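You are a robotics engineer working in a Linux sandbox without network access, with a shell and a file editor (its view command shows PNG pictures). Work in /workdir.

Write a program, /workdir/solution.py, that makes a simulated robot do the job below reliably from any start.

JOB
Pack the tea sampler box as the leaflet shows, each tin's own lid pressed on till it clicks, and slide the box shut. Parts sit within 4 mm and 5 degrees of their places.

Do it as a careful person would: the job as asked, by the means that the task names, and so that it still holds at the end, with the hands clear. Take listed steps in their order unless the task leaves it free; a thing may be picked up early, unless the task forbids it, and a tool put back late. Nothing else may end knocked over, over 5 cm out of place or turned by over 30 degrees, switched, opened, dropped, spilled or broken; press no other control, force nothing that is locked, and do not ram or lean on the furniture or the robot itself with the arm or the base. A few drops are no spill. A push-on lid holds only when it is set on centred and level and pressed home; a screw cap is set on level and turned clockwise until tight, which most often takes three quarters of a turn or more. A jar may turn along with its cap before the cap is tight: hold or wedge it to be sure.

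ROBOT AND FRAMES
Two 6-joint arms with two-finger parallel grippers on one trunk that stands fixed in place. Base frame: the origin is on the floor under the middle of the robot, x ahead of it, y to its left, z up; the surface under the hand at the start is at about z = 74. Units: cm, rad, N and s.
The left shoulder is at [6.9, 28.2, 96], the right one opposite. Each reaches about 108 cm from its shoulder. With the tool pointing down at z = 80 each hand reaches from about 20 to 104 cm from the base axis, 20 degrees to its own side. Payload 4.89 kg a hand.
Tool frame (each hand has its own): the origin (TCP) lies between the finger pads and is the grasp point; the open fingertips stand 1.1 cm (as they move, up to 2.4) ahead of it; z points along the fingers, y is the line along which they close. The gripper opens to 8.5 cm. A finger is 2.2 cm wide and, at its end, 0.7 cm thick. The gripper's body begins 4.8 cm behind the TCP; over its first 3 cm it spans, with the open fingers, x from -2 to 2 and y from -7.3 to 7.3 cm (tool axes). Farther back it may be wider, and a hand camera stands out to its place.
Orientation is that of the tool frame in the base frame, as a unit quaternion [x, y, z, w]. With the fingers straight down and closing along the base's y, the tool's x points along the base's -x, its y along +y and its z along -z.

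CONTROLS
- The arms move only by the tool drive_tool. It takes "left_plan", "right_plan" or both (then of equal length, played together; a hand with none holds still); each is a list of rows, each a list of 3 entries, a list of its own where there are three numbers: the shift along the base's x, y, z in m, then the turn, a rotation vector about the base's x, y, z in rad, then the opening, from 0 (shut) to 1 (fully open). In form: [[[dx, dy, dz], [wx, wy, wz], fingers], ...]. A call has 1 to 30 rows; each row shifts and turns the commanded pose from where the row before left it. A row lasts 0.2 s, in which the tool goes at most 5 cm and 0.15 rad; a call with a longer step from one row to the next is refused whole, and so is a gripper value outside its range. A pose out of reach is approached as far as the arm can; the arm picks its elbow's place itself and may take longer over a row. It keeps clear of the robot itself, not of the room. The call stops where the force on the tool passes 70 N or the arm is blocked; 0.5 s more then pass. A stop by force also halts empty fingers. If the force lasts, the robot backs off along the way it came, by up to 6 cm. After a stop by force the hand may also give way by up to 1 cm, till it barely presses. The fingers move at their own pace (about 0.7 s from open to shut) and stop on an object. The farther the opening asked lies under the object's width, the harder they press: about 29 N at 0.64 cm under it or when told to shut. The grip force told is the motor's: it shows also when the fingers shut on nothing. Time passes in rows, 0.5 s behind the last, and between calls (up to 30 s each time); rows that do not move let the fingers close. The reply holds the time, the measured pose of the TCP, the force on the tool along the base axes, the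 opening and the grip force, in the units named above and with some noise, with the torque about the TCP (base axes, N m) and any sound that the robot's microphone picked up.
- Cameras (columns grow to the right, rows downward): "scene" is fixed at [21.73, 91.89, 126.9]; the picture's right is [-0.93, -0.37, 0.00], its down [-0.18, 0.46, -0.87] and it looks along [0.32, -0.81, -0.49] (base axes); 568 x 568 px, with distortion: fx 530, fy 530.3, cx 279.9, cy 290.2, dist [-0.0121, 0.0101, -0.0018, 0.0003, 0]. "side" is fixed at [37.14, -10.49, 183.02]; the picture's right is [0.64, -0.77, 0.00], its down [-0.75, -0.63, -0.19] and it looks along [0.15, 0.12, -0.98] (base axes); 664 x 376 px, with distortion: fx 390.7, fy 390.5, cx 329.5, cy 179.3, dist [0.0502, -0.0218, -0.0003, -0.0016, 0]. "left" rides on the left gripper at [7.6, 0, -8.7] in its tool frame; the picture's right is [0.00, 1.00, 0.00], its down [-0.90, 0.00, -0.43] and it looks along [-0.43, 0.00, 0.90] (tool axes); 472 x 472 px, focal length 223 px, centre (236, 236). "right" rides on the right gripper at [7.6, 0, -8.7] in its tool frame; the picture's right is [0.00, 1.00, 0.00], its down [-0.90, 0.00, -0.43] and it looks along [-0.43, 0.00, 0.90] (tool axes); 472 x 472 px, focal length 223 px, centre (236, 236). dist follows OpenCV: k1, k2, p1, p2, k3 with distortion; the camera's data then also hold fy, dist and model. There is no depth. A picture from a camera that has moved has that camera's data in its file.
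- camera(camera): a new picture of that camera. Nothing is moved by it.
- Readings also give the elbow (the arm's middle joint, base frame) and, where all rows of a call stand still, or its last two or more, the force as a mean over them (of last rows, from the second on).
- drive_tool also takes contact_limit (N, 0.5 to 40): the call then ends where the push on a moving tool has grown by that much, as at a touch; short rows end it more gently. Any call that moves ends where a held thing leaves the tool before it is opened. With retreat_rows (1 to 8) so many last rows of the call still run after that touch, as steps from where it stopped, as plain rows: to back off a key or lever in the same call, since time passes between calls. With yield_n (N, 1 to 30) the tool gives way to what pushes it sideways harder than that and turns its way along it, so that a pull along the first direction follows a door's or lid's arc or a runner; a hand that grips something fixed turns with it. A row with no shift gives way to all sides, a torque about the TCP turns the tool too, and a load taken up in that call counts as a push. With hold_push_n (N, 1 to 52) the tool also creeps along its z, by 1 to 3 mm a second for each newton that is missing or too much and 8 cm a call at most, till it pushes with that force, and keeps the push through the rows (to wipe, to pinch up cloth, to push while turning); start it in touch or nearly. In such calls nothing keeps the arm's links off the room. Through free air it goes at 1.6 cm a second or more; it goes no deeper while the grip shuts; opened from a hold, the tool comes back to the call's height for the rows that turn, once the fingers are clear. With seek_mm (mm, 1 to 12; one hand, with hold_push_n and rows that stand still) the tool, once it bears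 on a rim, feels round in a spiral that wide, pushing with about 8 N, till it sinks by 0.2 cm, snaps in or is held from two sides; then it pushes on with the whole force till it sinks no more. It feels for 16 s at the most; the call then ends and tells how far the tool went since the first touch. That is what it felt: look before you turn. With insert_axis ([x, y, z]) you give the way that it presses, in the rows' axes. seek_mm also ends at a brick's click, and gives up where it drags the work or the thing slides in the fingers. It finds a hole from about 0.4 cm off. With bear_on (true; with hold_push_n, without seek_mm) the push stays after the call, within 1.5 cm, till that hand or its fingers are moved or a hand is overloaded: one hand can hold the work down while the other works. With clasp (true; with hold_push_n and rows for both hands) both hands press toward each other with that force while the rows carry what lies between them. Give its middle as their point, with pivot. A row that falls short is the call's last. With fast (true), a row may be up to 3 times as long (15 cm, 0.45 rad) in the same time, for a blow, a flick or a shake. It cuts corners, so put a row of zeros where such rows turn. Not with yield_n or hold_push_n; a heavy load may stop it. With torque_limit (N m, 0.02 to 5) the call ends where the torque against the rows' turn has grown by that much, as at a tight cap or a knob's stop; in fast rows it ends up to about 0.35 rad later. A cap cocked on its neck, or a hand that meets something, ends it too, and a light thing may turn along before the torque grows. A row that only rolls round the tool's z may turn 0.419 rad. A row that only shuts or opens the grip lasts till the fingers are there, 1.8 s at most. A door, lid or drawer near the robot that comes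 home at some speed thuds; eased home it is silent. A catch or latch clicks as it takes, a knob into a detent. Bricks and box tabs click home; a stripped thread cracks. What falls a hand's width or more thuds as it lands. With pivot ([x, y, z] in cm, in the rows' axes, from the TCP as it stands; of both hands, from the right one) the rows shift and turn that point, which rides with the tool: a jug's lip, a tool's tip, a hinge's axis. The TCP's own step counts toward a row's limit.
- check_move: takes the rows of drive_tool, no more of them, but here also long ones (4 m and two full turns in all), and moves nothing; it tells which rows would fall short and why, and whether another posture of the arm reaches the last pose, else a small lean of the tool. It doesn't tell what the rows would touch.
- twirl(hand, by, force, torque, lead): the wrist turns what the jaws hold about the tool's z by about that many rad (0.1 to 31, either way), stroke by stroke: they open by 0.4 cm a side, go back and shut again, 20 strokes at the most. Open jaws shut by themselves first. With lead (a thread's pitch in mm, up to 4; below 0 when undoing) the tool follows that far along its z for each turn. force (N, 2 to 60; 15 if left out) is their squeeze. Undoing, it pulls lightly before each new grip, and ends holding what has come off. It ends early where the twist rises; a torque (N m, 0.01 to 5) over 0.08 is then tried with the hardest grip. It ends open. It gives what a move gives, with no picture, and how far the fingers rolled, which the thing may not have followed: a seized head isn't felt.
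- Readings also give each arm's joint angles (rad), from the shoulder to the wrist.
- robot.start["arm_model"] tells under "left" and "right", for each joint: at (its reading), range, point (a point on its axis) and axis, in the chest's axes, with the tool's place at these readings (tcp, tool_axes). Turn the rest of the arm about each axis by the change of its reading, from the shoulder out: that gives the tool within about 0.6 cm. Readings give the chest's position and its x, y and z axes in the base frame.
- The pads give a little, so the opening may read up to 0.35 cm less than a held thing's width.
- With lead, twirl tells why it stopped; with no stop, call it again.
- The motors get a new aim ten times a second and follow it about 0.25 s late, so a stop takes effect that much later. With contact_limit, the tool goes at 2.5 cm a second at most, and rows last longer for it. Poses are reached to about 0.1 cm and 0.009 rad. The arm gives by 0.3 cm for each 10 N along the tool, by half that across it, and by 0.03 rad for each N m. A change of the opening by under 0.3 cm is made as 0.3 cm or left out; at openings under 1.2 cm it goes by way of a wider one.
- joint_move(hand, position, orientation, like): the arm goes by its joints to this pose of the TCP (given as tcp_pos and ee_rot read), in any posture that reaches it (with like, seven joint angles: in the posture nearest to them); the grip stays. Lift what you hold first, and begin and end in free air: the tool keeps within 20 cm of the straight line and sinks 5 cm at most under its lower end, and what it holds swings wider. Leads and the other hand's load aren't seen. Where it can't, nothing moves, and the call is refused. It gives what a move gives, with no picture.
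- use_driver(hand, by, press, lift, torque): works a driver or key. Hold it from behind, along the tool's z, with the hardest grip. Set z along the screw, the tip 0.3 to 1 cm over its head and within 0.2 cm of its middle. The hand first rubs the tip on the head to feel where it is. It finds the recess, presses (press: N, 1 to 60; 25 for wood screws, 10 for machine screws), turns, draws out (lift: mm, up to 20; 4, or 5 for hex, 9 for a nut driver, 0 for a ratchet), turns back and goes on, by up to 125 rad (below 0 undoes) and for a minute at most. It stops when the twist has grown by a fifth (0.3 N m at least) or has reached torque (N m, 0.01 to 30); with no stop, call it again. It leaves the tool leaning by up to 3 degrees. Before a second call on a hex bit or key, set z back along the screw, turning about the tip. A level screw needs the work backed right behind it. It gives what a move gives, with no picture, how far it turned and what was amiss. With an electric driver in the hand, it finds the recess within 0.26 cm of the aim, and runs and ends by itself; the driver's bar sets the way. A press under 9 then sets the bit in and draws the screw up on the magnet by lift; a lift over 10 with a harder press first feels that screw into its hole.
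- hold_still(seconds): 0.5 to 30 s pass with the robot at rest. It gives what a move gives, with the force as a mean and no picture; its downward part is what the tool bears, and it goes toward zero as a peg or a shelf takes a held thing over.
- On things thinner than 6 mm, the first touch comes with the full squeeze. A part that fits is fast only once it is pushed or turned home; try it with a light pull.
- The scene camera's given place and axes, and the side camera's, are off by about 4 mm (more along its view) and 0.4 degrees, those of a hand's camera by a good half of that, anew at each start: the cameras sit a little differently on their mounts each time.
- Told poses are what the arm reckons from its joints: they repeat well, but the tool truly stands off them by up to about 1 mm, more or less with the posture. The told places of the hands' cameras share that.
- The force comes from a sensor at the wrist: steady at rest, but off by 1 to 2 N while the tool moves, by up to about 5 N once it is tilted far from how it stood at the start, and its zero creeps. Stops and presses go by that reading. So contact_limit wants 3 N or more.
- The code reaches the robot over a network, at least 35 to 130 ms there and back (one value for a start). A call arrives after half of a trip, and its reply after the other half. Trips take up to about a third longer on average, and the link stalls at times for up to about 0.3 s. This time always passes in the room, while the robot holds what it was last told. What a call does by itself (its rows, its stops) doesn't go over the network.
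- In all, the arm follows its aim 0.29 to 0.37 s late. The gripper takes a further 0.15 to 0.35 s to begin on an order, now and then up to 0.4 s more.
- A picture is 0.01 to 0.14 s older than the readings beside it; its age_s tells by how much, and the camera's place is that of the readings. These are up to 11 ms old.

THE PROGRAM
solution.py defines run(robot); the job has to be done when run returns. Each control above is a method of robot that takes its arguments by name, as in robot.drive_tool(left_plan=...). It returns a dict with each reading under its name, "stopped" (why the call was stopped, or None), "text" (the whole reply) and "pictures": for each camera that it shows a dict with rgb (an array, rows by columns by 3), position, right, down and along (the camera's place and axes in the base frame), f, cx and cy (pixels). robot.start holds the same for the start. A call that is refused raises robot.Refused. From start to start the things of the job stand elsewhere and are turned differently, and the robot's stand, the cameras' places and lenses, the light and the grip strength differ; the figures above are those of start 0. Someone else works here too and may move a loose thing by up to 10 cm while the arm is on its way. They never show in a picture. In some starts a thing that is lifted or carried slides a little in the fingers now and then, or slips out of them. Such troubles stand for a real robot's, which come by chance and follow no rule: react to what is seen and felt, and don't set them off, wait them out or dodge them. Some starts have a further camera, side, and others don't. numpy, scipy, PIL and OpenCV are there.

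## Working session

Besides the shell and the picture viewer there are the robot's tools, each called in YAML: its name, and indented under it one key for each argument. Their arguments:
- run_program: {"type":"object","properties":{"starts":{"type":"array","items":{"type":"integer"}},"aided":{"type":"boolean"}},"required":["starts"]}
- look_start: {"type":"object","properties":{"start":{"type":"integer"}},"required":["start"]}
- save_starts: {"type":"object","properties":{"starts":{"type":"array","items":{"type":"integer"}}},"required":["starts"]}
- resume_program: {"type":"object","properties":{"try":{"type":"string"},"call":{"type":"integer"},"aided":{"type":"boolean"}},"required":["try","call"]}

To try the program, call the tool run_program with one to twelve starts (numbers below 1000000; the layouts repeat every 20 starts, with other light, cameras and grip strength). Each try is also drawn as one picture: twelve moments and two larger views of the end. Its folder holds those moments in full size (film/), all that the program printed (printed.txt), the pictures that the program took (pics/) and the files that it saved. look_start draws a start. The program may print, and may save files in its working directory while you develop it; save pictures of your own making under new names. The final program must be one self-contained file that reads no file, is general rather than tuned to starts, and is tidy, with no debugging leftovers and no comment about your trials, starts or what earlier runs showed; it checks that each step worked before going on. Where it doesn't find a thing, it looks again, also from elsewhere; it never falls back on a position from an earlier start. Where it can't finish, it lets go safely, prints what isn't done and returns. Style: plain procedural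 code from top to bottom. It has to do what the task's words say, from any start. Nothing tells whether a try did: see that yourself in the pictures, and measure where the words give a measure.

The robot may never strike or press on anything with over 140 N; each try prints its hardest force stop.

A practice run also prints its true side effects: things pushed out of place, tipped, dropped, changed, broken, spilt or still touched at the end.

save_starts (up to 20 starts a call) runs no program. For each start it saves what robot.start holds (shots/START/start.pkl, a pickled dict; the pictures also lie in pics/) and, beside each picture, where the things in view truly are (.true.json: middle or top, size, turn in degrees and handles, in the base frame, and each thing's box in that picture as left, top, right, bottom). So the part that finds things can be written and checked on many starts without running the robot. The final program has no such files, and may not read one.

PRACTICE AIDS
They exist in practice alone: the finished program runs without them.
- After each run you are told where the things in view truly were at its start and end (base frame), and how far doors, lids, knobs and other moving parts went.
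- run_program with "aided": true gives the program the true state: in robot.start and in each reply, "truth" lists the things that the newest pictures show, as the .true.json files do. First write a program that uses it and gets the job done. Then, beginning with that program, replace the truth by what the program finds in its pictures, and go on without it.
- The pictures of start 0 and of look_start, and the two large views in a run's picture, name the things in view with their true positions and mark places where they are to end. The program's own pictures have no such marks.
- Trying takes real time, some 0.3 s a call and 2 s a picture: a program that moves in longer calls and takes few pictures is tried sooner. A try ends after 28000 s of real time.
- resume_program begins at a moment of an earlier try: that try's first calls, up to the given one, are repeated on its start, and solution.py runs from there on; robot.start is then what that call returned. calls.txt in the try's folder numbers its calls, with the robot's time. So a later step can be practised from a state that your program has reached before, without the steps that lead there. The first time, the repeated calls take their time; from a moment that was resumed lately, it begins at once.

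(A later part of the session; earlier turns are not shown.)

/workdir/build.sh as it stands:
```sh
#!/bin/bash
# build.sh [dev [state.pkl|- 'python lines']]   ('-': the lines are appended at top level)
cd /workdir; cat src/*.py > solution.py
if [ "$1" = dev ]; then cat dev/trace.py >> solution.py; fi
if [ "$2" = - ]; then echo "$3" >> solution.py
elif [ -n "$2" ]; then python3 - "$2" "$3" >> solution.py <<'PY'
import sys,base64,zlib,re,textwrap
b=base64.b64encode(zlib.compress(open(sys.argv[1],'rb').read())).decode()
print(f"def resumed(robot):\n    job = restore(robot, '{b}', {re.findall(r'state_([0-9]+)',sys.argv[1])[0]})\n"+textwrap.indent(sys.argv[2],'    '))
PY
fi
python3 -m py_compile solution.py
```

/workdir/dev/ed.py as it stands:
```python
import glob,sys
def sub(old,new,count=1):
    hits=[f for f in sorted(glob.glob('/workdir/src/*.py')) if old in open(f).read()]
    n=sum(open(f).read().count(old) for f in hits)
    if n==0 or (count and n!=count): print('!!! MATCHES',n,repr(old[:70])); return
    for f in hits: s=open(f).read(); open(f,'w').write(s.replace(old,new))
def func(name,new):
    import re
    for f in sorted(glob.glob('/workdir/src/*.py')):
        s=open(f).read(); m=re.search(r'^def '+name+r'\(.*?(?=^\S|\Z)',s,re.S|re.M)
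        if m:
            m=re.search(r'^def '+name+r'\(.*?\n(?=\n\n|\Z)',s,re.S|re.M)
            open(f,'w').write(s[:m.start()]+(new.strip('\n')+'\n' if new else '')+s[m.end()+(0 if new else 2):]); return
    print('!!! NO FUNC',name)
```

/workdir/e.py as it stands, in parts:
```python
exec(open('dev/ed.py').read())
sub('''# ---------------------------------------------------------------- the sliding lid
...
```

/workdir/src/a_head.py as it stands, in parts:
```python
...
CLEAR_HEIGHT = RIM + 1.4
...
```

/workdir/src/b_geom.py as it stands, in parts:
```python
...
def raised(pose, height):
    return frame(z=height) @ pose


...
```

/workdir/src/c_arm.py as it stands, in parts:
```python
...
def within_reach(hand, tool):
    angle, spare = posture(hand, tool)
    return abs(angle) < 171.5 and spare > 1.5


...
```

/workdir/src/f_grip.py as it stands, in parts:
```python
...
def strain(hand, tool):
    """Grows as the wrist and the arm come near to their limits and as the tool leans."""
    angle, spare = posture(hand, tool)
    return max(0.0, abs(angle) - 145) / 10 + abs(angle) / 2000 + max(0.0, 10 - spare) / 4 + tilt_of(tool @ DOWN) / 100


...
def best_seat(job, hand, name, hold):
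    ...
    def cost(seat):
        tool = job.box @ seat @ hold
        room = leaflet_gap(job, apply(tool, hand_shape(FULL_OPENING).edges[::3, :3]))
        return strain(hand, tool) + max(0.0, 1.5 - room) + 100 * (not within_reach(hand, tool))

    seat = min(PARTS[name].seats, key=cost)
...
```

```bash
cd /workdir; python3 - <<'E'
exec(open('dev/ed.py').read())
sub('''        return strain(hand, tool) + max(0.0, 1.5 - room) + 100 * (not within_reach(hand, tool))
''','''        reached = within_reach(hand, tool) and within_reach(hand, raised(tool, CLEAR_HEIGHT))
        return strain(hand, tool) + max(0.0, 1.5 - room) + 100 * (not reached)
''',1)
E
./build.sh dev; awk 'length>130' src/*.py | wc -l; awk 'length>120' src/*.py | wc -l
```

```text
7
45
```

run_program:
  starts: [205,206,207,208,209,210,211,212,213,214,215,216]
  aided: true

```text
start 205: the program ran to its end; ended at 933 s after 626 calls; force stops 0; side effects: none; picture: runs/061_start205/film.png
truly, at the start (base frame, cm): sampler box middle [65.7, -8.0, 77.1], turned -89.0 degrees; long divider middle [57.4, -32.4, 76.4], turned -99.0 degrees; short divider middle [45.5, -30.4, 76.4], turned -99.0 degrees; short divider middle [49.5, -31.0, 76.4], turned -99.0 degrees; short divider middle [53.4, -31.7, 76.4], turned -99.0 degrees; rooibos tin middle [62.1, 23.5, 75.9], turned 134.0 degrees; mint tin middle [70.3, 39.2, 75.9], turned 7.0 degrees; hibiscus tin middle [63.7, 10.7, 75.9], turned -4.0 degrees; blue pea tin middle [51.5, 26.1, 75.9], turned -130.0 degrees; fennel tin middle [49.5, 17.3, 75.9], turned 47.0 degrees; cacao tin middle [92.9, 20.5, 75.9], turned -25.0 degrees; caddy scoop middle [78.3, -27.2, 74.9], turned -10.0 degrees; sliding lid middle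 [49.5, -8.8, 74.9], turned -81.0 degrees; rooibos lid middle [72.0, 26.4, 74.6], turned -153.0 degrees; mint lid middle [49.6, 8.7, 74.6], turned -28.0 degrees; hibiscus lid middle [59.0, 43.9, 74.6], turned 150.0 degrees
truly, at the end (base frame, cm): sampler box middle [65.7, -7.7, 77.1], turned -89.0 degrees; long divider middle [65.6, -6.0, 76.4], turned -89.0 degrees; short divider middle [65.7, -14.0, 76.4], turned -179.0 degrees; short divider middle [65.6, -8.2, 76.4], turned -179.0 degrees; short divider middle [65.6, -2.4, 76.4], turned -179.0 degrees; rooibos tin middle [68.4, 0.6, 76.5], turned 179.0 degrees; mint tin middle [68.6, -5.4, 76.5], turned 9.0 degrees; hibiscus tin middle [68.7, -11.2, 76.5], turned -7.0 degrees; blue pea tin middle [62.5, 0.5, 76.5], turned -175.0 degrees; fennel tin middle [62.8, -5.3, 76.5], turned 46.0 degrees; cacao tin middle [63.0, -11.3, 76.5], turned 26.0 degrees; caddy scoop middle [65.7, -17.0, 75.5], turned -91.0 degrees; sliding lid middle [65.7, -7.9, 80.1], turned -89.0 degrees; rooibos lid middle [68.4, 0.6, 78.2], turned -111.0 degrees; mint lid middle [68.6, -5.4, 78.2], turned -26.0 degrees; hibiscus lid middle [68.7, -11.2, 78.2], turned 152.0 degrees
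Trying again: the cacao cap slipped out of the fingers.
The box is packed and shut.
calls 626 clock 933.4
off:

start 206: the program ran to its end; ended at 1295 s after 804 calls; force stops 0; side effects: none; picture: runs/061_start206/film.png
truly, at the start (base frame, cm): sampler box middle [77.2, 4.7, 77.1], turned -91.0 degrees; long divider middle [65.8, -26.3, 76.4], turned -89.0 degrees; short divider middle [53.8, -26.4, 76.4], turned -89.0 degrees; short divider middle [57.8, -26.3, 76.4], turned -89.0 degrees; short divider middle [61.8, -26.3, 76.4], turned -89.0 degrees; rooibos tin middle [93.3, 48.7, 75.9], turned -110.0 degrees; mint tin middle [76.4, 32.7, 75.9], turned -173.0 degrees; hibiscus tin middle [49.4, 26.9, 75.9], turned -83.0 degrees; blue pea tin middle [67.7, 54.6, 75.9], turned 50.0 degrees; fennel tin middle [83.7, 38.0, 75.9], turned 20.0 degrees; cacao tin middle [60.8, 27.9, 75.9], turned 170.0 degrees; caddy scoop middle [77.0, -17.8, 74.9], turned -19.0 degrees; sliding lid middle [55.3, 0.7, 74.9], turned 80.0 degrees; rooibos lid middle [51.4, 35.3, 74.6], turned -106.0 degrees; mint lid middle [66.9, 41.9, 74.6], turned -151.0 degrees; hibiscus lid middle [58.5, 49.2, 74.6], turned 99.0 degrees
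truly, at the end (base frame, cm): sampler box middle [77.3, 4.9, 77.1], turned -92.0 degrees; long divider middle [77.4, 6.6, 76.4], turned -92.0 degrees; short divider middle [77.1, -1.4, 76.4], turned 179.0 degrees; short divider middle [77.3, 4.4, 76.4], turned 178.0 degrees; short divider middle [77.4, 10.2, 76.4], turned 179.0 degrees; rooibos tin middle [80.6, 13.0, 76.5], turned -70.0 degrees; mint tin middle [80.4, 7.2, 76.5], turned -173.0 degrees; hibiscus tin middle [80.3, 1.3, 76.5], turned -83.0 degrees; blue pea tin middle [74.8, 13.2, 76.5], turned 2.0 degrees; fennel tin middle [74.7, 7.4, 76.5], turned 7.0 degrees; cacao tin middle [74.6, 1.5, 76.5], turned 169.0 degrees; caddy scoop middle [77.1, -4.3, 75.5], turned -91.0 degrees; sliding lid middle [77.4, 4.8, 80.1], turned -92.0 degrees; rooibos lid middle [80.6, 13.0, 78.2], turned -64.0 degrees; mint lid middle [80.4, 7.2, 78.2], turned -154.0 degrees; hibiscus lid middle [80.3, 1.3, 78.2], turned 100.0 degrees
Trying again: the long divider slipped out of the fingers.
Trying again: the second short divider slipped out of the fingers.
Trying again: the rooibos tin slipped out of the fingers.
Trying again: the fingers missed the fennel tin.
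Trying again: the hibiscus cap slipped out of the fingers.
The box is packed and shut.
calls 804 clock 1294.6
off: cactin 0.33

start 207: the program ran to its end; ended at 1006 s after 595 calls; force stops 0; side effects: none; picture: runs/061_start207/film.png
truly, at the start (base frame, cm): sampler box middle [57.0, 0.1, 77.1], turned -73.0 degrees; long divider middle [43.4, -23.1, 76.4], turned -88.0 degrees; short divider middle [31.4, -23.4, 76.4], turned -88.0 degrees; short divider middle [35.4, -23.3, 76.4], turned -88.0 degrees; short divider middle [39.4, -23.2, 76.4], turned -88.0 degrees; rooibos tin middle [57.2, 23.8, 75.9], turned 67.0 degrees; mint tin middle [70.5, 19.7, 75.9], turned -165.0 degrees; hibiscus tin middle [33.4, 22.8, 75.9], turned 88.0 degrees; blue pea tin middle [49.2, 33.3, 75.9], turned -150.0 degrees; fennel tin middle [45.1, 22.2, 75.9], turned 9.0 degrees; cacao tin middle [64.1, 33.8, 75.9], turned 12.0 degrees; caddy scoop middle [61.0, -20.9, 74.9], turned -123.0 degrees; sliding lid middle [35.7, 5.3, 74.9], turned -104.0 degrees; rooibos lid middle [45.5, 45.9, 74.6], turned -100.0 degrees; mint lid middle [29.6, 37.4, 74.6], turned -15.0 degrees; hibiscus lid middle [33.4, 29.4, 74.6], turned -96.0 degrees
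truly, at the end (base frame, cm): sampler box middle [56.9, 0.7, 77.1], turned -78.0 degrees; long divider middle [56.5, 2.4, 76.4], turned -78.0 degrees; short divider middle [58.2, -5.4, 76.4], turned -168.0 degrees; short divider middle [57.0, 0.3, 76.4], turned -168.0 degrees; short divider middle [55.8, 5.9, 76.4], turned -168.0 degrees; rooibos tin middle [58.0, 9.5, 76.5], turned 118.0 degrees; mint tin middle [59.3, 3.8, 76.5], turned -155.0 degrees; hibiscus tin middle [60.6, -2.1, 76.5], turned 100.0 degrees; blue pea tin middle [52.4, 8.3, 76.5], turned 177.0 degrees; fennel tin middle [53.6, 2.5, 76.5], turned 21.0 degrees; cacao tin middle [54.8, -3.2, 76.5], turned 22.0 degrees; caddy scoop middle [58.9, -8.5, 75.5], turned -76.0 degrees; sliding lid middle [57.0, 0.6, 80.1], turned -78.0 degrees; rooibos lid middle [58.0, 9.5, 78.2], turned -47.0 degrees; mint lid middle [59.3, 3.8, 78.2], turned 1.0 degrees; hibiscus lid middle [60.6, -2.1, 78.2], turned -86.0 degrees
Trying again: the fingers missed the mint cap.
The box is packed and shut.
calls 595 clock 1006.4
off:

start 208: the program ran to its end; ended at 1123 s after 694 calls; force stops 0; side effects: none; picture: runs/061_start208/film.png
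truly, at the start (base frame, cm): sampler box middle [61.9, -10.9, 77.1], turned 72.0 degrees; long divider middle [47.9, -32.1, 76.4], turned -95.0 degrees; short divider middle [35.9, -31.1, 76.4], turned -95.0 degrees; short divider middle [39.9, -31.4, 76.4], turned -95.0 degrees; short divider middle [43.9, -31.7, 76.4], turned -95.0 degrees; rooibos tin middle [34.1, 24.5, 75.9], turned -138.0 degrees; mint tin middle [77.3, 27.0, 75.9], turned 78.0 degrees; hibiscus tin middle [67.6, 21.8, 75.9], turned 34.0 degrees; blue pea tin middle [64.5, 8.4, 75.9], turned 160.0 degrees; fennel tin middle [58.1, 16.0, 75.9], turned -87.0 degrees; cacao tin middle [49.0, 38.3, 75.9], turned -65.0 degrees; caddy scoop middle [60.2, -28.0, 74.9], turned 85.0 degrees; sliding lid middle [40.9, -5.3, 74.9], turned -85.0 degrees; rooibos lid middle [69.4, 33.3, 74.6], turned -94.0 degrees; mint lid middle [58.6, 33.1, 74.6], turned -87.0 degrees; hibiscus lid middle [39.1, 40.1, 74.6], turned -133.0 degrees
truly, at the end (base frame, cm): sampler box middle [61.7, -11.3, 77.1], turned 71.0 degrees; long divider middle [61.1, -12.9, 76.4], turned 71.0 degrees; short divider middle [63.7, -5.3, 76.4], turned -18.0 degrees; short divider middle [61.8, -10.8, 76.4], turned -18.0 degrees; short divider middle [60.0, -16.3, 76.4], turned -19.0 degrees; rooibos tin middle [56.4, -18.2, 76.5], turned -114.0 degrees; mint tin middle [58.3, -12.6, 76.5], turned 62.0 degrees; hibiscus tin middle [60.2, -7.2, 76.5], turned 24.0 degrees; blue pea tin middle [61.8, -20.0, 76.5], turned 97.0 degrees; fennel tin middle [63.8, -14.5, 76.5], turned -105.0 degrees; cacao tin middle [65.6, -9.1, 76.5], turned -84.0 degrees; caddy scoop middle [64.6, -2.5, 75.5], turned 72.0 degrees; sliding lid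 middle [61.7, -11.1, 80.1], turned 71.0 degrees; rooibos lid middle [56.4, -18.2, 78.2], turned -73.0 degrees; mint lid middle [58.3, -12.6, 78.2], turned -104.0 degrees; hibiscus lid middle [60.2, -7.2, 78.2], turned -151.0 degrees
Trying again: the hibiscus tin slipped out of the fingers.
Trying again: the cacao tin slipped out of the fingers.
Trying again: the fingers missed the cacao tin.
The box is packed and shut.
calls 694 clock 1122.7
off:

start 209: the program ran to its end; ended at 839 s after 490 calls; force stops 0; side effects: none; picture: runs/061_start209/film.png
truly, at the start (base frame, cm): sampler box middle [73.2, 6.8, 77.1], turned -94.0 degrees; long divider middle [61.3, -21.7, 76.4], turned -55.0 degrees; short divider middle [51.5, -28.5, 76.4], turned -55.0 degrees; short divider middle [54.8, -26.2, 76.4], turned -55.0 degrees; short divider middle [58.0, -23.9, 76.4], turned -55.0 degrees; rooibos tin middle [56.8, 54.7, 75.9], turned 166.0 degrees; mint tin middle [70.2, 41.5, 75.9], turned 99.0 degrees; hibiscus tin middle [87.8, 38.8, 75.9], turned -84.0 degrees; blue pea tin middle [53.2, 41.8, 75.9], turned 38.0 degrees; fennel tin middle [90.5, 28.5, 75.9], turned -176.0 degrees; cacao tin middle [62.8, 24.6, 75.9], turned 91.0 degrees; caddy scoop middle [77.0, -13.7, 74.9], turned -141.0 degrees; sliding lid middle [55.4, 4.5, 74.9], turned -100.0 degrees; rooibos lid middle [68.2, 50.1, 74.6], turned 2.0 degrees; mint lid middle [53.8, 25.6, 74.6], turned 85.0 degrees; hibiscus lid middle [52.6, 33.5, 74.6], turned -88.0 degrees
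truly, at the end (base frame, cm): sampler box middle [73.2, 7.2, 77.1], turned -93.0 degrees; long divider middle [73.3, 8.9, 76.4], turned -93.0 degrees; short divider middle [72.8, 0.9, 76.4], turned -3.0 degrees; short divider middle [73.2, 6.6, 76.4], turned -4.0 degrees; short divider middle [73.5, 12.5, 76.4], turned -3.0 degrees; rooibos tin middle [76.5, 15.1, 76.5], turned -151.0 degrees; mint tin middle [76.3, 9.4, 76.5], turned 95.0 degrees; hibiscus tin middle [75.9, 3.6, 76.5], turned -86.0 degrees; blue pea tin middle [70.9, 15.6, 76.5], turned -7.0 degrees; fennel tin middle [70.6, 9.7, 76.5], turned -176.0 degrees; cacao tin middle [70.3, 3.9, 76.5], turned 89.0 degrees; caddy scoop middle [72.7, -2.1, 75.5], turned -93.0 degrees; sliding lid middle [73.2, 7.0, 80.1], turned -93.0 degrees; rooibos lid middle [76.5, 15.1, 78.2], turned 41.0 degrees; mint lid middle [76.3, 9.4, 78.2], turned 172.0 degrees; hibiscus lid middle [75.9, 3.6, 78.2], turned -91.0 degrees
The box is packed and shut.
calls 490 clock 838.5
off:

start 210: the program ran to its end; ended at 1728 s after 1053 calls; force stops 0; side effects: none; picture: runs/061_start210/film.png
truly, at the start (base frame, cm): sampler box middle [61.7, 3.1, 77.1], turned 88.0 degrees; long divider middle [60.6, -21.4, 76.4], turned -106.0 degrees; short divider middle [49.1, -18.0, 76.4], turned -106.0 degrees; short divider middle [52.9, -19.1, 76.4], turned -106.0 degrees; short divider middle [56.8, -20.2, 76.4], turned -106.0 degrees; rooibos tin middle [64.1, 41.8, 75.9], turned 73.0 degrees; mint tin middle [75.2, 27.0, 75.9], turned 165.0 degrees; hibiscus tin middle [76.4, 35.0, 75.9], turned -151.0 degrees; blue pea tin middle [76.0, 8.1, 75.9], turned -87.0 degrees; fennel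 tin middle [59.6, 51.8, 75.9], turned 138.0 degrees; cacao tin middle [72.3, 43.2, 75.9], turned -110.0 degrees; caddy scoop middle [44.4, -33.4, 74.9], turned -52.0 degrees; sliding lid middle [45.4, 4.0, 74.9], turned -90.0 degrees; rooibos lid middle [58.5, 21.7, 74.6], turned 53.0 degrees; mint lid middle [46.2, 22.6, 74.6], turned 93.0 degrees; hibiscus lid middle [52.5, 30.5, 74.6], turned 166.0 degrees
truly, at the end (base frame, cm): sampler box middle [44.3, 12.5, 77.1], turned -43.0 degrees; long divider middle [43.1, 13.6, 76.4], turned -43.0 degrees; short divider middle [48.9, 8.2, 76.4], turned 47.0 degrees; short divider middle [44.7, 12.2, 76.4], turned 47.0 degrees; short divider middle [40.4, 16.1, 76.4], turned 47.0 degrees; rooibos tin middle [40.4, 20.0, 76.5], turned -12.0 degrees; mint tin middle [44.6, 15.9, 76.5], turned 34.0 degrees; hibiscus tin middle [49.0, 12.1, 76.5], turned 76.0 degrees; blue pea tin middle [36.4, 15.7, 76.5], turned 96.0 degrees; fennel tin middle [40.7, 11.7, 76.5], turned 3.0 degrees; cacao tin middle [45.0, 7.7, 76.5], turned 115.0 degrees; caddy scoop middle [51.4, 6.1, 75.5], turned -43.0 degrees; sliding lid middle [44.5, 12.4, 80.1], turned -43.0 degrees; rooibos lid middle [40.4, 20.0, 78.2], turned 58.0 degrees; mint lid middle [44.6, 15.9, 78.2], turned -38.0 degrees; hibiscus lid middle [49.0, 12.1, 78.2], turned 34.0 degrees
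Trying again: the third short divider is not where it was.
Trying again: the sliding lid does not go in.
Trying again: the sliding lid does not go in.
Going on although the left hand cannot reach its goal.
Trying again: the left hand cannot reach its goal.
The box is packed and shut.
calls 1053 clock 1727.5
off: blutin 0.28 mintin 0.37 fentin 0.34 hibtin 0.31 cactin 0.41 minlid 0.37 hiblid 0.31 cadoop 0.39

start 211: the program ran to its end; ended at 876 s after 555 calls; force stops 0; side effects: none; picture: runs/061_start211/film.png
truly, at the start (base frame, cm): sampler box middle [61.8, -6.8, 77.1], turned -88.0 degrees; long divider middle [54.4, -36.4, 76.4], turned -64.0 degrees; short divider middle [43.6, -41.6, 76.4], turned -64.0 degrees; short divider middle [47.2, -39.8, 76.4], turned -64.0 degrees; short divider middle [50.8, -38.1, 76.4], turned -64.0 degrees; rooibos tin middle [73.0, 6.2, 75.9], turned -162.0 degrees; mint tin middle [63.3, 9.9, 75.9], turned -34.0 degrees; hibiscus tin middle [77.7, 29.4, 75.9], turned -57.0 degrees; blue pea tin middle [58.8, 25.1, 75.9], turned -143.0 degrees; fennel tin middle [82.3, 17.2, 75.9], turned 146.0 degrees; cacao tin middle [67.2, 38.8, 75.9], turned 144.0 degrees; caddy scoop middle [65.9, -26.6, 74.9], turned 100.0 degrees; sliding lid middle [43.4, -14.5, 74.9], turned -88.0 degrees; rooibos lid middle [54.2, 34.0, 74.6], turned 136.0 degrees; mint lid middle [41.5, 37.5, 74.6], turned 149.0 degrees; hibiscus lid middle [37.8, 11.7, 74.6], turned -124.0 degrees
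truly, at the end (base frame, cm): sampler box middle [61.9, -6.1, 77.1], turned -88.0 degrees; long divider middle [61.9, -4.4, 76.4], turned -88.0 degrees; short divider middle [62.1, -12.4, 76.4], turned 2.0 degrees; short divider middle [61.9, -6.6, 76.4], turned 2.0 degrees; short divider middle [61.7, -0.8, 76.4], turned 2.0 degrees; rooibos tin middle [64.7, 2.1, 76.5], turned -118.0 degrees; mint tin middle [64.8, -3.7, 76.5], turned 58.0 degrees; hibiscus tin middle [65.0, -9.4, 76.5], turned -57.0 degrees; blue pea tin middle [58.8, 2.2, 76.5], turned 177.0 degrees; fennel tin middle [59.0, -3.6, 76.5], turned 149.0 degrees; cacao tin middle [59.3, -9.6, 76.5], turned 145.0 degrees; caddy scoop middle [62.3, -15.5, 75.5], turned -88.0 degrees; sliding lid middle [62.0, -6.3, 80.1], turned -88.0 degrees; rooibos lid middle [64.7, 2.1, 78.2], turned 179.0 degrees; mint lid middle [64.8, -3.7, 78.2], turned 153.0 degrees; hibiscus lid middle [65.0, -9.4, 78.2], turned -127.0 degrees
Trying again: the third short divider is not where it was.
The box is packed and shut.
calls 555 clock 875.7
off:

start 212: the program ran to its end; ended at 820 s after 494 calls; force stops 0; side effects: none; picture: runs/061_start212/film.png
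truly, at the start (base frame, cm): sampler box middle [61.4, 1.6, 77.1], turned -81.0 degrees; long divider middle [55.5, -33.1, 76.4], turned -89.0 degrees; short divider middle [43.5, -33.2, 76.4], turned -89.0 degrees; short divider middle [47.5, -33.2, 76.4], turned -89.0 degrees; short divider middle [51.5, -33.1, 76.4], turned -89.0 degrees; rooibos tin middle [55.1, 31.1, 75.9], turned -16.0 degrees; mint tin middle [83.1, 25.0, 75.9], turned -95.0 degrees; hibiscus tin middle [75.5, 11.0, 75.9], turned -105.0 degrees; blue pea tin middle [65.3, 21.5, 75.9], turned 73.0 degrees; fennel tin middle [53.3, 22.3, 75.9], turned 177.0 degrees; cacao tin middle [65.8, 31.1, 75.9], turned -125.0 degrees; caddy scoop middle [66.4, -25.5, 74.9], turned -23.0 degrees; sliding lid middle [44.6, -11.4, 74.9], turned -85.0 degrees; rooibos lid middle [50.5, 40.4, 74.6], turned 118.0 degrees; mint lid middle [46.2, 9.1, 74.6], turned -109.0 degrees; hibiscus lid middle [40.6, 36.8, 74.6], turned 177.0 degrees
truly, at the end (base frame, cm): sampler box middle [61.5, 1.9, 77.1], turned -81.0 degrees; long divider middle [61.2, 3.5, 76.4], turned -81.0 degrees; short divider middle [62.4, -4.3, 76.4], turned 9.0 degrees; short divider middle [61.5, 1.4, 76.4], turned 9.0 degrees; short divider middle [60.7, 7.1, 76.4], turned 9.0 degrees; rooibos tin middle [63.3, 10.4, 76.5], turned 37.0 degrees; mint tin middle [64.1, 4.7, 76.5], turned -89.0 degrees; hibiscus tin middle [64.9, -1.1, 76.5], turned -95.0 degrees; blue pea tin middle [57.5, 9.5, 76.5], turned 39.0 degrees; fennel tin middle [58.3, 3.9, 76.5], turned -176.0 degrees; cacao tin middle [59.2, -2.0, 76.5], turned -116.0 degrees; caddy scoop middle [62.9, -7.3, 75.5], turned -81.0 degrees; sliding lid middle [61.6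, 1.7, 80.1], turned -81.0 degrees; rooibos lid middle [63.3, 10.4, 78.2], turned 170.0 degrees; mint lid middle [64.1, 4.7, 78.2], turned -100.0 degrees; hibiscus lid middle [64.9, -1.1, 78.2], turned -173.0 degrees
The box is packed and shut.
calls 494 clock 820.4
off:

start 213: the program ran to its end; ended at 814 s after 553 calls; force stops 0; side effects: none; picture: runs/061_start213/film.png
truly, at the start (base frame, cm): sampler box middle [70.5, 5.3, 77.1], turned -92.0 degrees; long divider middle [65.5, -26.2, 76.4], turned -89.0 degrees; short divider middle [53.5, -26.4, 76.4], turned -89.0 degrees; short divider middle [57.5, -26.3, 76.4], turned -89.0 degrees; short divider middle [61.5, -26.2, 76.4], turned -89.0 degrees; rooibos tin middle [70.1, 27.4, 75.9], turned -174.0 degrees; mint tin middle [85.1, 48.7, 75.9], turned -145.0 degrees; hibiscus tin middle [84.0, 36.1, 75.9], turned -70.0 degrees; blue pea tin middle [66.1, 37.7, 75.9], turned -96.0 degrees; fennel tin middle [81.6, 9.8, 75.9], turned -79.0 degrees; cacao tin middle [51.0, 30.7, 75.9], turned -64.0 degrees; caddy scoop middle [81.1, -18.6, 74.9], turned 69.0 degrees; sliding lid middle [53.2, 1.4, 74.9], turned -89.0 degrees; rooibos lid middle [74.8, 36.2, 74.6], turned 69.0 degrees; mint lid middle [59.4, 22.3, 74.6], turned -154.0 degrees; hibiscus lid middle [55.0, 44.7, 74.6], turned 50.0 degrees
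truly, at the end (base frame, cm): sampler box middle [70.5, 5.8, 77.1], turned -91.0 degrees; long divider middle [70.5, 7.6, 76.4], turned -91.0 degrees; short divider middle [70.3, -0.4, 76.4], turned 179.0 degrees; short divider middle [70.5, 5.4, 76.4], turned 179.0 degrees; short divider middle [70.6, 11.2, 76.4], turned 179.0 degrees; rooibos tin middle [73.6, 14.1, 76.5], turned -129.0 degrees; mint tin middle [73.2, 8.3, 76.5], turned -147.0 degrees; hibiscus tin middle [73.2, 2.2, 76.5], turned -70.0 degrees; blue pea tin middle [67.8, 14.1, 76.5], turned -143.0 degrees; fennel tin middle [67.6, 8.2, 76.5], turned -82.0 degrees; cacao tin middle [67.6, 2.4, 76.5], turned -65.0 degrees; caddy scoop middle [70.4, -3.4, 75.5], turned -91.0 degrees; sliding lid middle [70.5, 5.7, 80.1], turned -91.0 degrees; rooibos lid middle [73.6, 14.1, 78.2], turned 112.0 degrees; mint lid middle [73.2, 8.3, 78.2], turned -156.0 degrees; hibiscus lid middle [73.2, 2.2, 78.2], turned 50.0 degrees
The box is packed and shut.
calls 553 clock 813.7
off: mintin 0.28 minlid 0.28

start 214: the program ran to its end; ended at 943 s after 570 calls; force stops 0; side effects: none; picture: runs/061_start214/film.png
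truly, at the start (base frame, cm): sampler box middle [61.6, -10.9, 77.1], turned -85.0 degrees; long divider middle [55.0, -39.0, 76.4], turned -81.0 degrees; short divider middle [43.2, -40.9, 76.4], turned -81.0 degrees; short divider middle [47.1, -40.3, 76.4], turned -81.0 degrees; short divider middle [51.1, -39.6, 76.4], turned -81.0 degrees; rooibos tin middle [70.2, 10.7, 75.9], turned 72.0 degrees; mint tin middle [49.7, 19.4, 75.9], turned 9.0 degrees; hibiscus tin middle [51.7, 6.4, 75.9], turned 111.0 degrees; blue pea tin middle [66.7, 33.0, 75.9], turned -137.0 degrees; fennel tin middle [48.2, 28.5, 75.9], turned -6.0 degrees; cacao tin middle [61.3, 9.4, 75.9], turned -162.0 degrees; caddy scoop middle [56.4, -26.7, 74.9], turned -87.0 degrees; sliding lid middle [45.6, -10.0, 74.9], turned 88.0 degrees; rooibos lid middle [47.0, 39.6, 74.6], turned -73.0 degrees; mint lid middle [43.6, 7.5, 74.6], turned -90.0 degrees; hibiscus lid middle [41.0, 20.4, 74.6], turned 128.0 degrees
truly, at the end (base frame, cm): sampler box middle [61.6, -10.5, 77.1], turned -85.0 degrees; long divider middle [61.5, -8.7, 76.4], turned -85.0 degrees; short divider middle [62.2, -16.7, 76.4], turned 5.0 degrees; short divider middle [61.7, -10.9, 76.4], turned 5.0 degrees; short divider middle [61.1, -5.1, 76.4], turned 5.0 degrees; rooibos tin middle [63.9, -2.0, 76.5], turned 121.0 degrees; mint tin middle [64.5, -8.0, 76.5], turned 14.0 degrees; hibiscus tin middle [64.8, -13.8, 76.5], turned 119.0 degrees; blue pea tin middle [58.0, -2.4, 76.5], turned -175.0 degrees; fennel tin middle [58.6, -8.4, 76.5], turned 32.0 degrees; cacao tin middle [59.2, -14.3, 76.5], turned -157.0 degrees; caddy scoop middle [62.4, -19.7, 75.5], turned -87.0 degrees; sliding lid middle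 [61.6, -10.6, 80.1], turned -85.0 degrees; rooibos lid middle [63.9, -2.0, 78.2], turned -25.0 degrees; mint lid middle [64.5, -8.0, 78.2], turned -84.0 degrees; hibiscus lid middle [64.8, -13.8, 78.2], turned 134.0 degrees
Trying again: the fennel tin slipped out of the fingers.
The box is packed and shut.
calls 570 clock 943.1
off: mintin 0.26 cactin 0.25 minlid 0.26

start 215: the program ran to its end; ended at 904 s after 573 calls; force stops 0; side effects: none; picture: runs/061_start215/film.png
truly, at the start (base frame, cm): sampler box middle [65.0, -12.0, 77.1], turned -86.0 degrees; long divider middle [63.6, -42.5, 76.4], turned -105.0 degrees; short divider middle [52.0, -39.4, 76.4], turned -105.0 degrees; short divider middle [55.9, -40.4, 76.4], turned -105.0 degrees; short divider middle [59.8, -41.4, 76.4], turned -105.0 degrees; rooibos tin middle [78.4, 13.8, 75.9], turned -129.0 degrees; mint tin middle [58.7, 14.5, 75.9], turned -112.0 degrees; hibiscus tin middle [70.0, 11.3, 75.9], turned -112.0 degrees; blue pea tin middle [66.5, 26.1, 75.9], turned 99.0 degrees; fennel tin middle [84.6, 24.3, 75.9], turned -127.0 degrees; cacao tin middle [79.8, -0.5, 75.9], turned -59.0 degrees; caddy scoop middle [70.7, -33.0, 74.9], turned 14.0 degrees; sliding lid middle [49.2, -15.3, 74.9], turned 87.0 degrees; rooibos lid middle [57.6, 29.0, 74.6], turned 83.0 degrees; mint lid middle [51.9, 4.6, 74.6], turned -57.0 degrees; hibiscus lid middle [50.2, 19.2, 74.6], turned 65.0 degrees
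truly, at the end (base frame, cm): sampler box middle [64.9, -11.6, 77.1], turned -86.0 degrees; long divider middle [64.7, -9.8, 76.4], turned -86.0 degrees; short divider middle [65.4, -17.8, 76.4], turned -176.0 degrees; short divider middle [64.9, -12.0, 76.4], turned -176.0 degrees; short divider middle [64.5, -6.2, 76.4], turned -176.0 degrees; rooibos tin middle [67.3, -3.3, 76.5], turned -83.0 degrees; mint tin middle [67.7, -9.1, 76.5], turned -111.0 degrees; hibiscus tin middle [68.2, -14.8, 76.5], turned -110.0 degrees; blue pea tin middle [61.4, -3.6, 76.5], turned 60.0 degrees; fennel tin middle [61.9, -9.4, 76.5], turned -123.0 degrees; cacao tin middle [62.3, -15.3, 76.5], turned -58.0 degrees; caddy scoop middle [65.6, -20.8, 75.5], turned -87.0 degrees; sliding lid middle [65.0, -11.7, 80.1], turned -86.0 degrees; rooibos lid middle [67.3, -3.3, 78.2], turned 129.0 degrees; mint lid middle [67.7, -9.1, 78.2], turned -52.0 degrees; hibiscus lid middle [68.2, -14.8, 78.2], turned 69.0 degrees
Trying again: the fingers missed the scoop.
The box is packed and shut.
calls 573 clock 904.2
off:

start 216: the program ran to its end; ended at 918 s after 569 calls; force stops 0; side effects: none; picture: runs/061_start216/film.png
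truly, at the start (base frame, cm): sampler box middle [60.1, 3.7, 77.1], turned -90.0 degrees; long divider middle [52.2, -22.7, 76.4], turned -81.0 degrees; short divider middle [40.4, -24.5, 76.4], turned -81.0 degrees; short divider middle [44.3, -23.9, 76.4], turned -81.0 degrees; short divider middle [48.3, -23.2, 76.4], turned -81.0 degrees; rooibos tin middle [62.7, 34.6, 75.9], turned -51.0 degrees; mint tin middle [77.1, 34.2, 75.9], turned -53.0 degrees; hibiscus tin middle [76.4, 43.9, 75.9], turned -64.0 degrees; blue pea tin middle [53.5, 44.6, 75.9], turned -91.0 degrees; fennel tin middle [57.9, 52.5, 75.9], turned -119.0 degrees; cacao tin middle [62.7, 26.2, 75.9], turned -73.0 degrees; caddy scoop middle [63.6, -20.6, 74.9], turned 113.0 degrees; sliding lid middle [42.0, 5.0, 74.9], turned -90.0 degrees; rooibos lid middle [49.2, 51.3, 74.6], turned 175.0 degrees; mint lid middle [41.3, 23.2, 74.6], turned -6.0 degrees; hibiscus lid middle [40.4, 40.8, 74.6], turned -160.0 degrees
truly, at the end (base frame, cm): sampler box middle [60.0, 4.1, 77.1], turned -90.0 degrees; long divider middle [60.1, 5.8, 76.4], turned -90.0 degrees; short divider middle [60.0, -2.1, 76.4], turned 0.0 degrees; short divider middle [60.0, 3.7, 76.4], turned 0.0 degrees; short divider middle [60.0, 9.5, 76.4], turned 0.0 degrees; rooibos tin middle [63.0, 12.3, 76.5], turned -22.0 degrees; mint tin middle [63.1, 6.4, 76.5], turned -53.0 degrees; hibiscus tin middle [62.8, 0.6, 76.5], turned -64.0 degrees; blue pea tin middle [57.3, 12.4, 76.5], turned -134.0 degrees; fennel tin middle [57.2, 6.5, 76.5], turned -117.0 degrees; cacao tin middle [57.2, 0.7, 76.5], turned -73.0 degrees; caddy scoop middle [60.1, -5.1, 75.5], turned -90.0 degrees; sliding lid middle [60.1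, 3.9, 80.1], turned -90.0 degrees; rooibos lid middle [63.0, 12.3, 78.2], turned -142.0 degrees; mint lid middle [63.1, 6.4, 78.2], turned -5.0 degrees; hibiscus lid middle [62.8, 0.6, 78.2], turned -159.0 degrees
Trying again: the fingers missed the rooibos tin.
The box is packed and shut.
calls 569 clock 918.1
off:
```

```bash
cd /workdir; grep -n "pack \[\|TROUBLE\|turn \|box \[" runs/061_start210/log.txt | tail -40; n=$(grep -n "make_room_for_lid" runs/061_start210/log.txt | tail -1 | cut -d: -f1); tail -n +$n runs/061_start210/log.txt | cut -c1-220 | head -120
```

```text
3:  box [61.77  3.17 74.  ] 88.0 lost set()
5:#52 t=79 pack ['long divider']
19:#78 t=119 pack ['first short divider']
35:#108 t=160 pack ['second short divider']
51:#138 t=199 pack ['third short divider']
53:  #140 TROUBLE in fetch: the third short divider is not where it was
56:  box [61.92  3.07 74.01] 88.1 lost {'third short divider'}
74:#222 t=314 pack ['rooibos tin']
87:#245 t=352 pack ['blue pea tin']
100:#264 t=382 pack ['mint tin']
113:#284 t=413 pack ['fennel tin']
126:#304 t=447 pack ['hibiscus tin']
139:#324 t=478 pack ['cacao tin']
152:#345 t=512 pack ['rooibos cap']
170:#375 t=557 pack ['blue pea cap']
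187:#402 t=602 pack ['mint cap']
204:#429 t=643 pack ['fennel cap']
221:#458 t=688 pack ['hibiscus cap']
237:#485 t=730 pack ['cacao cap']
253:#511 t=771 pack ['scoop']
266:#535 t=811 pack ['sliding lid']
307:  #631 TROUBLE in put_in: the sliding lid does not go in
313:  box [41.93 -9.   74.01] 54.7 lost {'sliding lid'}
345:  #831 TROUBLE in put_in: the sliding lid does not go in
351:  box [38.54 -4.19 74.01] 24.0 lost {'sliding lid'}
368:  #962 TROUBLE in insert_lid: the left hand cannot reach its goal
373:  box [44.55 12.34 74.01] -43.3 lost {'sliding lid'}
#535 t=811 make_room_for_lid []
#535 t=811 pack ['sliding lid']
  #538 spot SLIDER 0.92 [ 0.02 -0.12  0.    0.    0.    0.16]
  #539 l lim 6.0 box[-10.55  15.95   4.82] F[0.3 0.5 0.2] w2.89  
  #542 l lim 5.0 box[-10.64  16.05   2.79] F[ 0.5  0.9 -0.2] w2.89  
  #543 l fingers 0.55 -> 1.41 grip 23.1
#543 t=830 insert_lid []
  #550 insert_lid SLIDER 0.95 [ 0.25 -0.27  0.08 -0.42 -0.08  0.07]
  #550 refind_box FILLED_BOX 1.00 [-0.02 -0.    0.    0.    0.   -0.05]
  #552 r lim 3.0 box[-12.84  -0.     5.05] F[-0.9 -1.   0.2] w3.0  
  #555 l lim 8.0 box[31.62  0.21  8.14] F[ 0.8  0.9 -1.1] w1.41  
  #556 l lim 10.0 box[19.14  0.21  7.91] F[-0.7  4.1  2.5] w1.41  
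  #558 l lim 10.0 box[10.32  0.28  7.97] F[ 0.2 10.7  3.3] w1.86 row 25 (left hand): TOUCH 
  #559 l lim None box[10.58  0.31  7.93] F[0.7 0.7 0.2] w2.58 row 1 (left hand): the held thing left the tool 
  #567 TRUE rooibos tin (-0.16 -0.13 z2.5 t0); mint tin (0.06 -0.22 z2.5 t0); blue pea tin (-0.15 -0.24 z2.5 t0); fennel tin (-0.04 -0.13 z2.5 t0); sliding lid (-0.00 0.01 z6.1 t0 y1); rooibos lid (-0.16 -0.13 z4.2 t0)
  #570 refind_box FILLED_BOX 0.88 [ 0.08  0.12  0.    0.    0.   -0.22]
  #570 look_over SLIDER 0.67 [-0.43 -0.04 -0.06 -0.01  0.11  0.02]
  #572 l lim 6.0 box[10.62 -0.12 10.08] F[0.4 1.  0. ] w3.0  
  #574 l lim 5.0 box[10.64 -0.12  8.07] F[ 0.2  0.9 -0.4] w3.0  
  #575 l fingers 0.55 -> 1.41 grip 21.8
#575 t=896 insert_lid []
  #579 TRUE long divider (-0.00 0.01 z3.0 t3 y0); short divider6.3 (0.11 -0.06 z3.4 t3 y90); short divider0.5 (0.10 0.03 z3.1 t3 y90); short divider-5.3 (0.09 0.03 z2.8 t3 y90); rooibos tin (-0.06 -0.03 z2.7 t3); mint ti
  #582 insert_lid SLIDER 0.77 [ 0.4  -0.16 -0.71 -0.53 -3.47  0.06]
  #582 refind_box FILLED_BOX 0.48 [ 0.18 -0.02  0.    0.    0.   -0.82]
  #588 refind_box FILLED_BOX 0.59 [ 0.34 -0.01  0.    0.    0.   -0.04]
#589 t=915 insert_lid []
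  #596 insert_lid SLIDER 0.77 [ 0.42 -0.   -0.76  0.   -3.33 -0.31]
  #596 refind_box FILLED_BOX 0.42 [ 0.07  0.09  0.    0.    0.   -0.92]
  #602 refind_box FILLED_BOX 0.65 [ 0.05 -0.01  0.    0.    0.   -0.27]
#603 t=934 insert_lid []
  #607 TRUE rooibos tin (-0.27 -0.13 z2.7 t3)
  #610 insert_lid SLIDER 0.81 [ 0.23  0.2  -0.51 -0.48 -3.15 -0.62]
  #610 refind_box FILLED_BOX 0.25 [-0.38 -0.21  0.    0.    0.    0.26]
  #616 TRUE rooibos lid (-0.28 -0.03 z4.4 t3)
  #616 refind_box FILLED_BOX 0.64 [ 0.02 -0.    0.    0.    0.   -0.02]
#617 t=955 insert_lid []
  #621 TRUE fennel tin (0.01 -0.17 z3.0 t3)
  #624 TRUE rooibos tin (-0.14 -0.06 z2.7 t3)
  #624 insert_lid SLIDER 1.00 [-0.02 -0.17 -0.49 -0.29 -2.75  0.14]
  #624 refind_box FILLED_BOX 0.27 [-0.59  0.18  0.    0.    0.   -0.91]
  #630 TRUE short divider6.3 (-0.06 -0.05 z3.4 t3 y90); mint tin (0.01 -0.24 z3.1 t3); hibiscus tin (0.02 -0.03 z3.4 t3); cacao tin (-0.06 -0.17 z3.4 t3); mint lid (-0.09 -0.25 z4.7 t3); hibiscus lid (-0.08 -0.04 z5.1 t3
  #630 refind_box FILLED_BOX 0.63 [-0.   -0.    0.    0.    0.   -0.03]
  #631 TROUBLE in put_in: the sliding lid does not go in
  #635 l lim 4.0 box[-36.31   6.41   4.12] F[-1.4  1.7  6. ] w1.63 row 4 (left hand): TOUCH 
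  #636 l opened 2.63 -> 2.74 F[-0.7  1.8  6.8]
#637 t=988 relocate ['sliding lid']
#637 t=988 survey []
  #642 TRUE long divider (0.06 0.07 z2.4 t0 y-1); short divider6.3 (0.08 -0.05 z2.4 t1 y90); short divider0.5 (0.02 0.12 z2.4 t2 y90); short divider-5.3 (-0.00 0.07 z2.4 t3 y90); rooibos tin (0.39 0.06 z2.5 t0); mint tin
  box [41.93 -9.   74.01] 54.7 lost {'sliding lid'}
  #690 refind_box FILLED_BOX 0.86 [ 0.04  0.07  0.    0.    0.   -0.14]
  #690 found 25s 0.28 base[47.92 -0.51 79.67] box[10.36 -0.03  5.62] tilt 2 yaw 56
  #717 refind_box FILLED_BOX 0.84 [-0.01 -0.03  0.    0.    0.    0.04]
  #717 found 23s 0.19 base[48.42 -0.84 79.85] box[10.4 -0.6  5.8] tilt 173 yaw 54
  #742 refind_box FILLED_BOX 0.91 [ 0.03  0.02  0.    0.    0.   -0.02]
  #742 found 21s 0.24 base[42.09 -8.65 80.88] box[0.33 0.01 6.82] tilt 179 yaw 54
  #767 refind_box FILLED_BOX 0.78 [-0.18  0.08  0.    0.    0.   -0.08]
  #767 found 24s 0.33 base[47.74 -0.59 79.43] box[10.36  0.01  5.42] tilt 0 yaw 55
  #769 l lim 6.0 box[21.47  0.05  9.99] F[0.  0.2 0.3] w2.89  
  #772 l lim 5.0 box[21.35  0.1   8.01] F[ 0.2  0.5 -0.1] w2.89  
  #773 l fingers 0.55 -> 1.41 grip 25.1
#773 t=1251 insert_lid []
  #777 TRUE long divider (0.06 0.04 z2.9 t3 y0); short divider6.3 (0.00 0.00 z3.2 t2 y90); short divider0.5 (-0.00 -0.01 z3.0 t1 y90); short divider-5.3 (-0.00 -0.02 z2.7 t1 y90); rooibos tin (0.28 0.00 z2.7 t3); mint ti
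  #780 insert_lid SLIDER 0.78 [ 0.47 -0.04 -0.75 -0.28 -3.39  0.13]
  #780 refind_box FILLED_BOX 0.41 [-0.15 -0.06  0.    0.    0.   -0.95]
  #786 refind_box FILLED_BOX 0.63 [0.22 0.01 0.   0.   0.   0.06]
#787 t=1269 insert_lid []
  #796 insert_lid SLIDER 0.81 [ 0.49  0.09 -0.72  0.05 -3.   -0.36]
  #796 refind_box FILLED_BOX 0.44 [-0.19  0.12  0.    0.    0.   -1.3 ]
  #802 refind_box FILLED_BOX 0.61 [ 0.22 -0.06  0.    0.    0.   -0.34]
#803 t=1288 insert_lid []
  #807 TRUE short divider6.3 (0.06 0.15 z3.2 t2 y90); cacao tin (0.38 0.01 z3.3 t3)
  #810 TRUE short divider0.5 (0.02 0.15 z3.0 t1 y90)
  #810 insert_lid SLIDER 0.80 [ 0.43  0.07 -0.67 -0.01 -3.02 -0.06]
  #810 refind_box FILLED_BOX 0.40 [-0.2   0.06  0.    0.    0.   -1.12]
  #813 TRUE short divider6.3 (0.04 0.01 z3.2 t2 y90); short divider0.5 (-0.00 0.01 z3.0 t1 y90); rooibos tin (0.20 -0.14 z2.7 t3); mint tin (0.31 -0.22 z3.0 t3); fennel tin (0.38 -0.20 z3.0 t3); cacao tin (0.36 -0.13 z3.
  #816 refind_box FILLED_BOX 0.65 [ 0.   -0.03  0.    0.    0.   -0.16]
#817 t=1306 insert_lid []
  #824 insert_lid SLIDER 0.76 [ 0.49  0.13 -0.68 -0.36 -3.13 -0.37]
  #824 refind_box FILLED_BOX 0.38 [-0.14  0.21  0.    0.    0.   -2.05]
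  #830 refind_box FILLED_BOX 0.57 [0.26 0.01 0.   0.   0.   0.15]
  #831 TROUBLE in put_in: the sliding lid does not go in
  #838 l lim 4.0 box[-17.89  -5.37   4.89] F[1.4 2.5 6.6] w1.63 row 3 (left hand): TOUCH 
  #839 l opened 2.63 -> 2.77 F[-0.2  0.9  8.3]
#840 t=1341 relocate ['sliding lid']
#840 t=1341 survey []
  #845 TRUE long divider (0.09 0.06 z2.4 t0 y0); short divider6.3 (0.06 0.02 z2.4 t1 y90); short divider0.5 (0.04 -0.02 z2.4 t2 y90); short divider-5.3 (0.02 -0.06 z2.4 t2 y90); rooibos tin (0.37 -0.07 z2.5 t0); mint tin
  box [38.54 -4.19 74.01] 24.0 lost {'sliding lid'}
  #891 refind_box FILLED_BOX 0.88 [ 0.    0.05  0.    0.    0.   -0.07]
  #891 found 24s 0.30 base[47.34 -0.27 79.85] box[ 9.63 -0.04  5.8 ] tilt 5 yaw 23
  #918 refind_box FILLED_BOX 0.88 [-0.02 -0.02  0.    0.    0.    0.05]
  #918 found 24s 0.19 base[47.44 -0.87 80.62] box[ 9.51 -0.61  6.56] tilt 2 yaw -157
  #943 refind_box FILLED_BOX 0.88 [ 0.03  0.03  0.    0.    0.   -0.03]
  #943 found 23s 0.27 base[38.58 -4.22 80.91] box[ 0.01 -0.11  6.85] tilt 179 yaw -156
  #945 r lim 6.0 box[20.64 -0.56 10.69] F[-0.6 -0.1 -0.3] w2.85  
  #948 r lim 5.0 box[20.56 -0.43  8.61] F[-0.6 -0.3 -0.3] w2.85  
  #949 r fingers 0.55 -> 1.41 grip 25.2
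#949 t=1545 insert_lid []
  #953 TRUE blue pea tin (0.40 -0.08 z2.5 t0)
  #956 insert_lid SLIDER 0.86 [ 0.15  0.11 -1.4  -0.35 -4.79 -0.16]
  #956 refind_box FILLED_BOX 0.68 [ 0.   -0.45  0.    0.    0.    2.15]
  #957 l JOINTS [ 44.  19.   0. 108. 127.  90.  69.] tcp [36.29 -5.76 88.62] z [ 0.    0.01 -1.  ] x [-0.91 -0.42 -0.01] left hand out of reach, approached as far as the arm can: row 4 (row 4: the arm would meet the othe
  #959 l JOINTS [ 44.  19.   0. 108. 127.  90.  69.] tcp [36.25 -5.77 88.56] z [ 0.    0.01 -1.  ] x [-0.91 -0.42 -0.  ] left hand out of reach, approached as far as the arm can: row 1 (row 1: the arm would meet the othe
  #961 l JOINTS [ 44.  19.   0. 108. 127.  90.  69.] tcp [36.25 -5.77 88.56] z [ 0.    0.01 -1.  ] x [-0.91 -0.42 -0.  ] left hand out of reach, approached as far as the arm can: row 1 (row 1: the arm would meet the othe
  #962 TROUBLE in insert_lid: the left hand cannot reach its goal
  #965 r lim 4.0 box[ 22.47 -17.     7.14] F[-3.2 -1.5  2.6] w2.13 row 4 (right hand): TOUCH 
#967 t=1575 relocate ['sliding lid']
#967 t=1575 survey []
  #971 TRUE blue pea tin (0.24 -0.15 z2.5 t0)
  box [44.55 12.34 74.01] -43.3 lost {'sliding lid'}
  #1019 refind_box FILLED_BOX 0.82 [0.01 0.06 0.   0.   0.   0.11]
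  #1019 found 26s 0.48 base[58.86 -1.9  79.06] box[20.17 -0.66  5.01] tilt 2 yaw -47
  #1021 r lim 6.0 box[31.08 -1.33  9.35] F[-0.9 -0.6 -0.1] w2.85  
  #1024 r lim 5.0 box[31.07 -1.42  7.33] F[-0.8 -0.2  0.1] w2.85  
  #1025 r fingers 0.55 -> 1.41 grip 26.1
#1025 t=1675 insert_lid []
  #1029 TRUE rooibos tin (0.23 -0.07 z2.5 t0); rooibos lid (0.23 -0.07 z4.2 t0)
  #1032 insert_lid SLIDER 0.92 [ 0.13 -0.18 -0.65  0.61 -3.31 -0.02]
  #1032 refind_box FILLED_BOX 0.91 [-0.02 -0.14  0.    0.    0.   -0.15]
  #1034 l lim 3.0 box[-12.9    0.08   4.86] F[-0.1  0.4 -0.5] w2.96  
  #1038 r lim 8.0 box[31.86  0.23  8.56] F[-0.7 -0.3 -0.9] w1.44  
```

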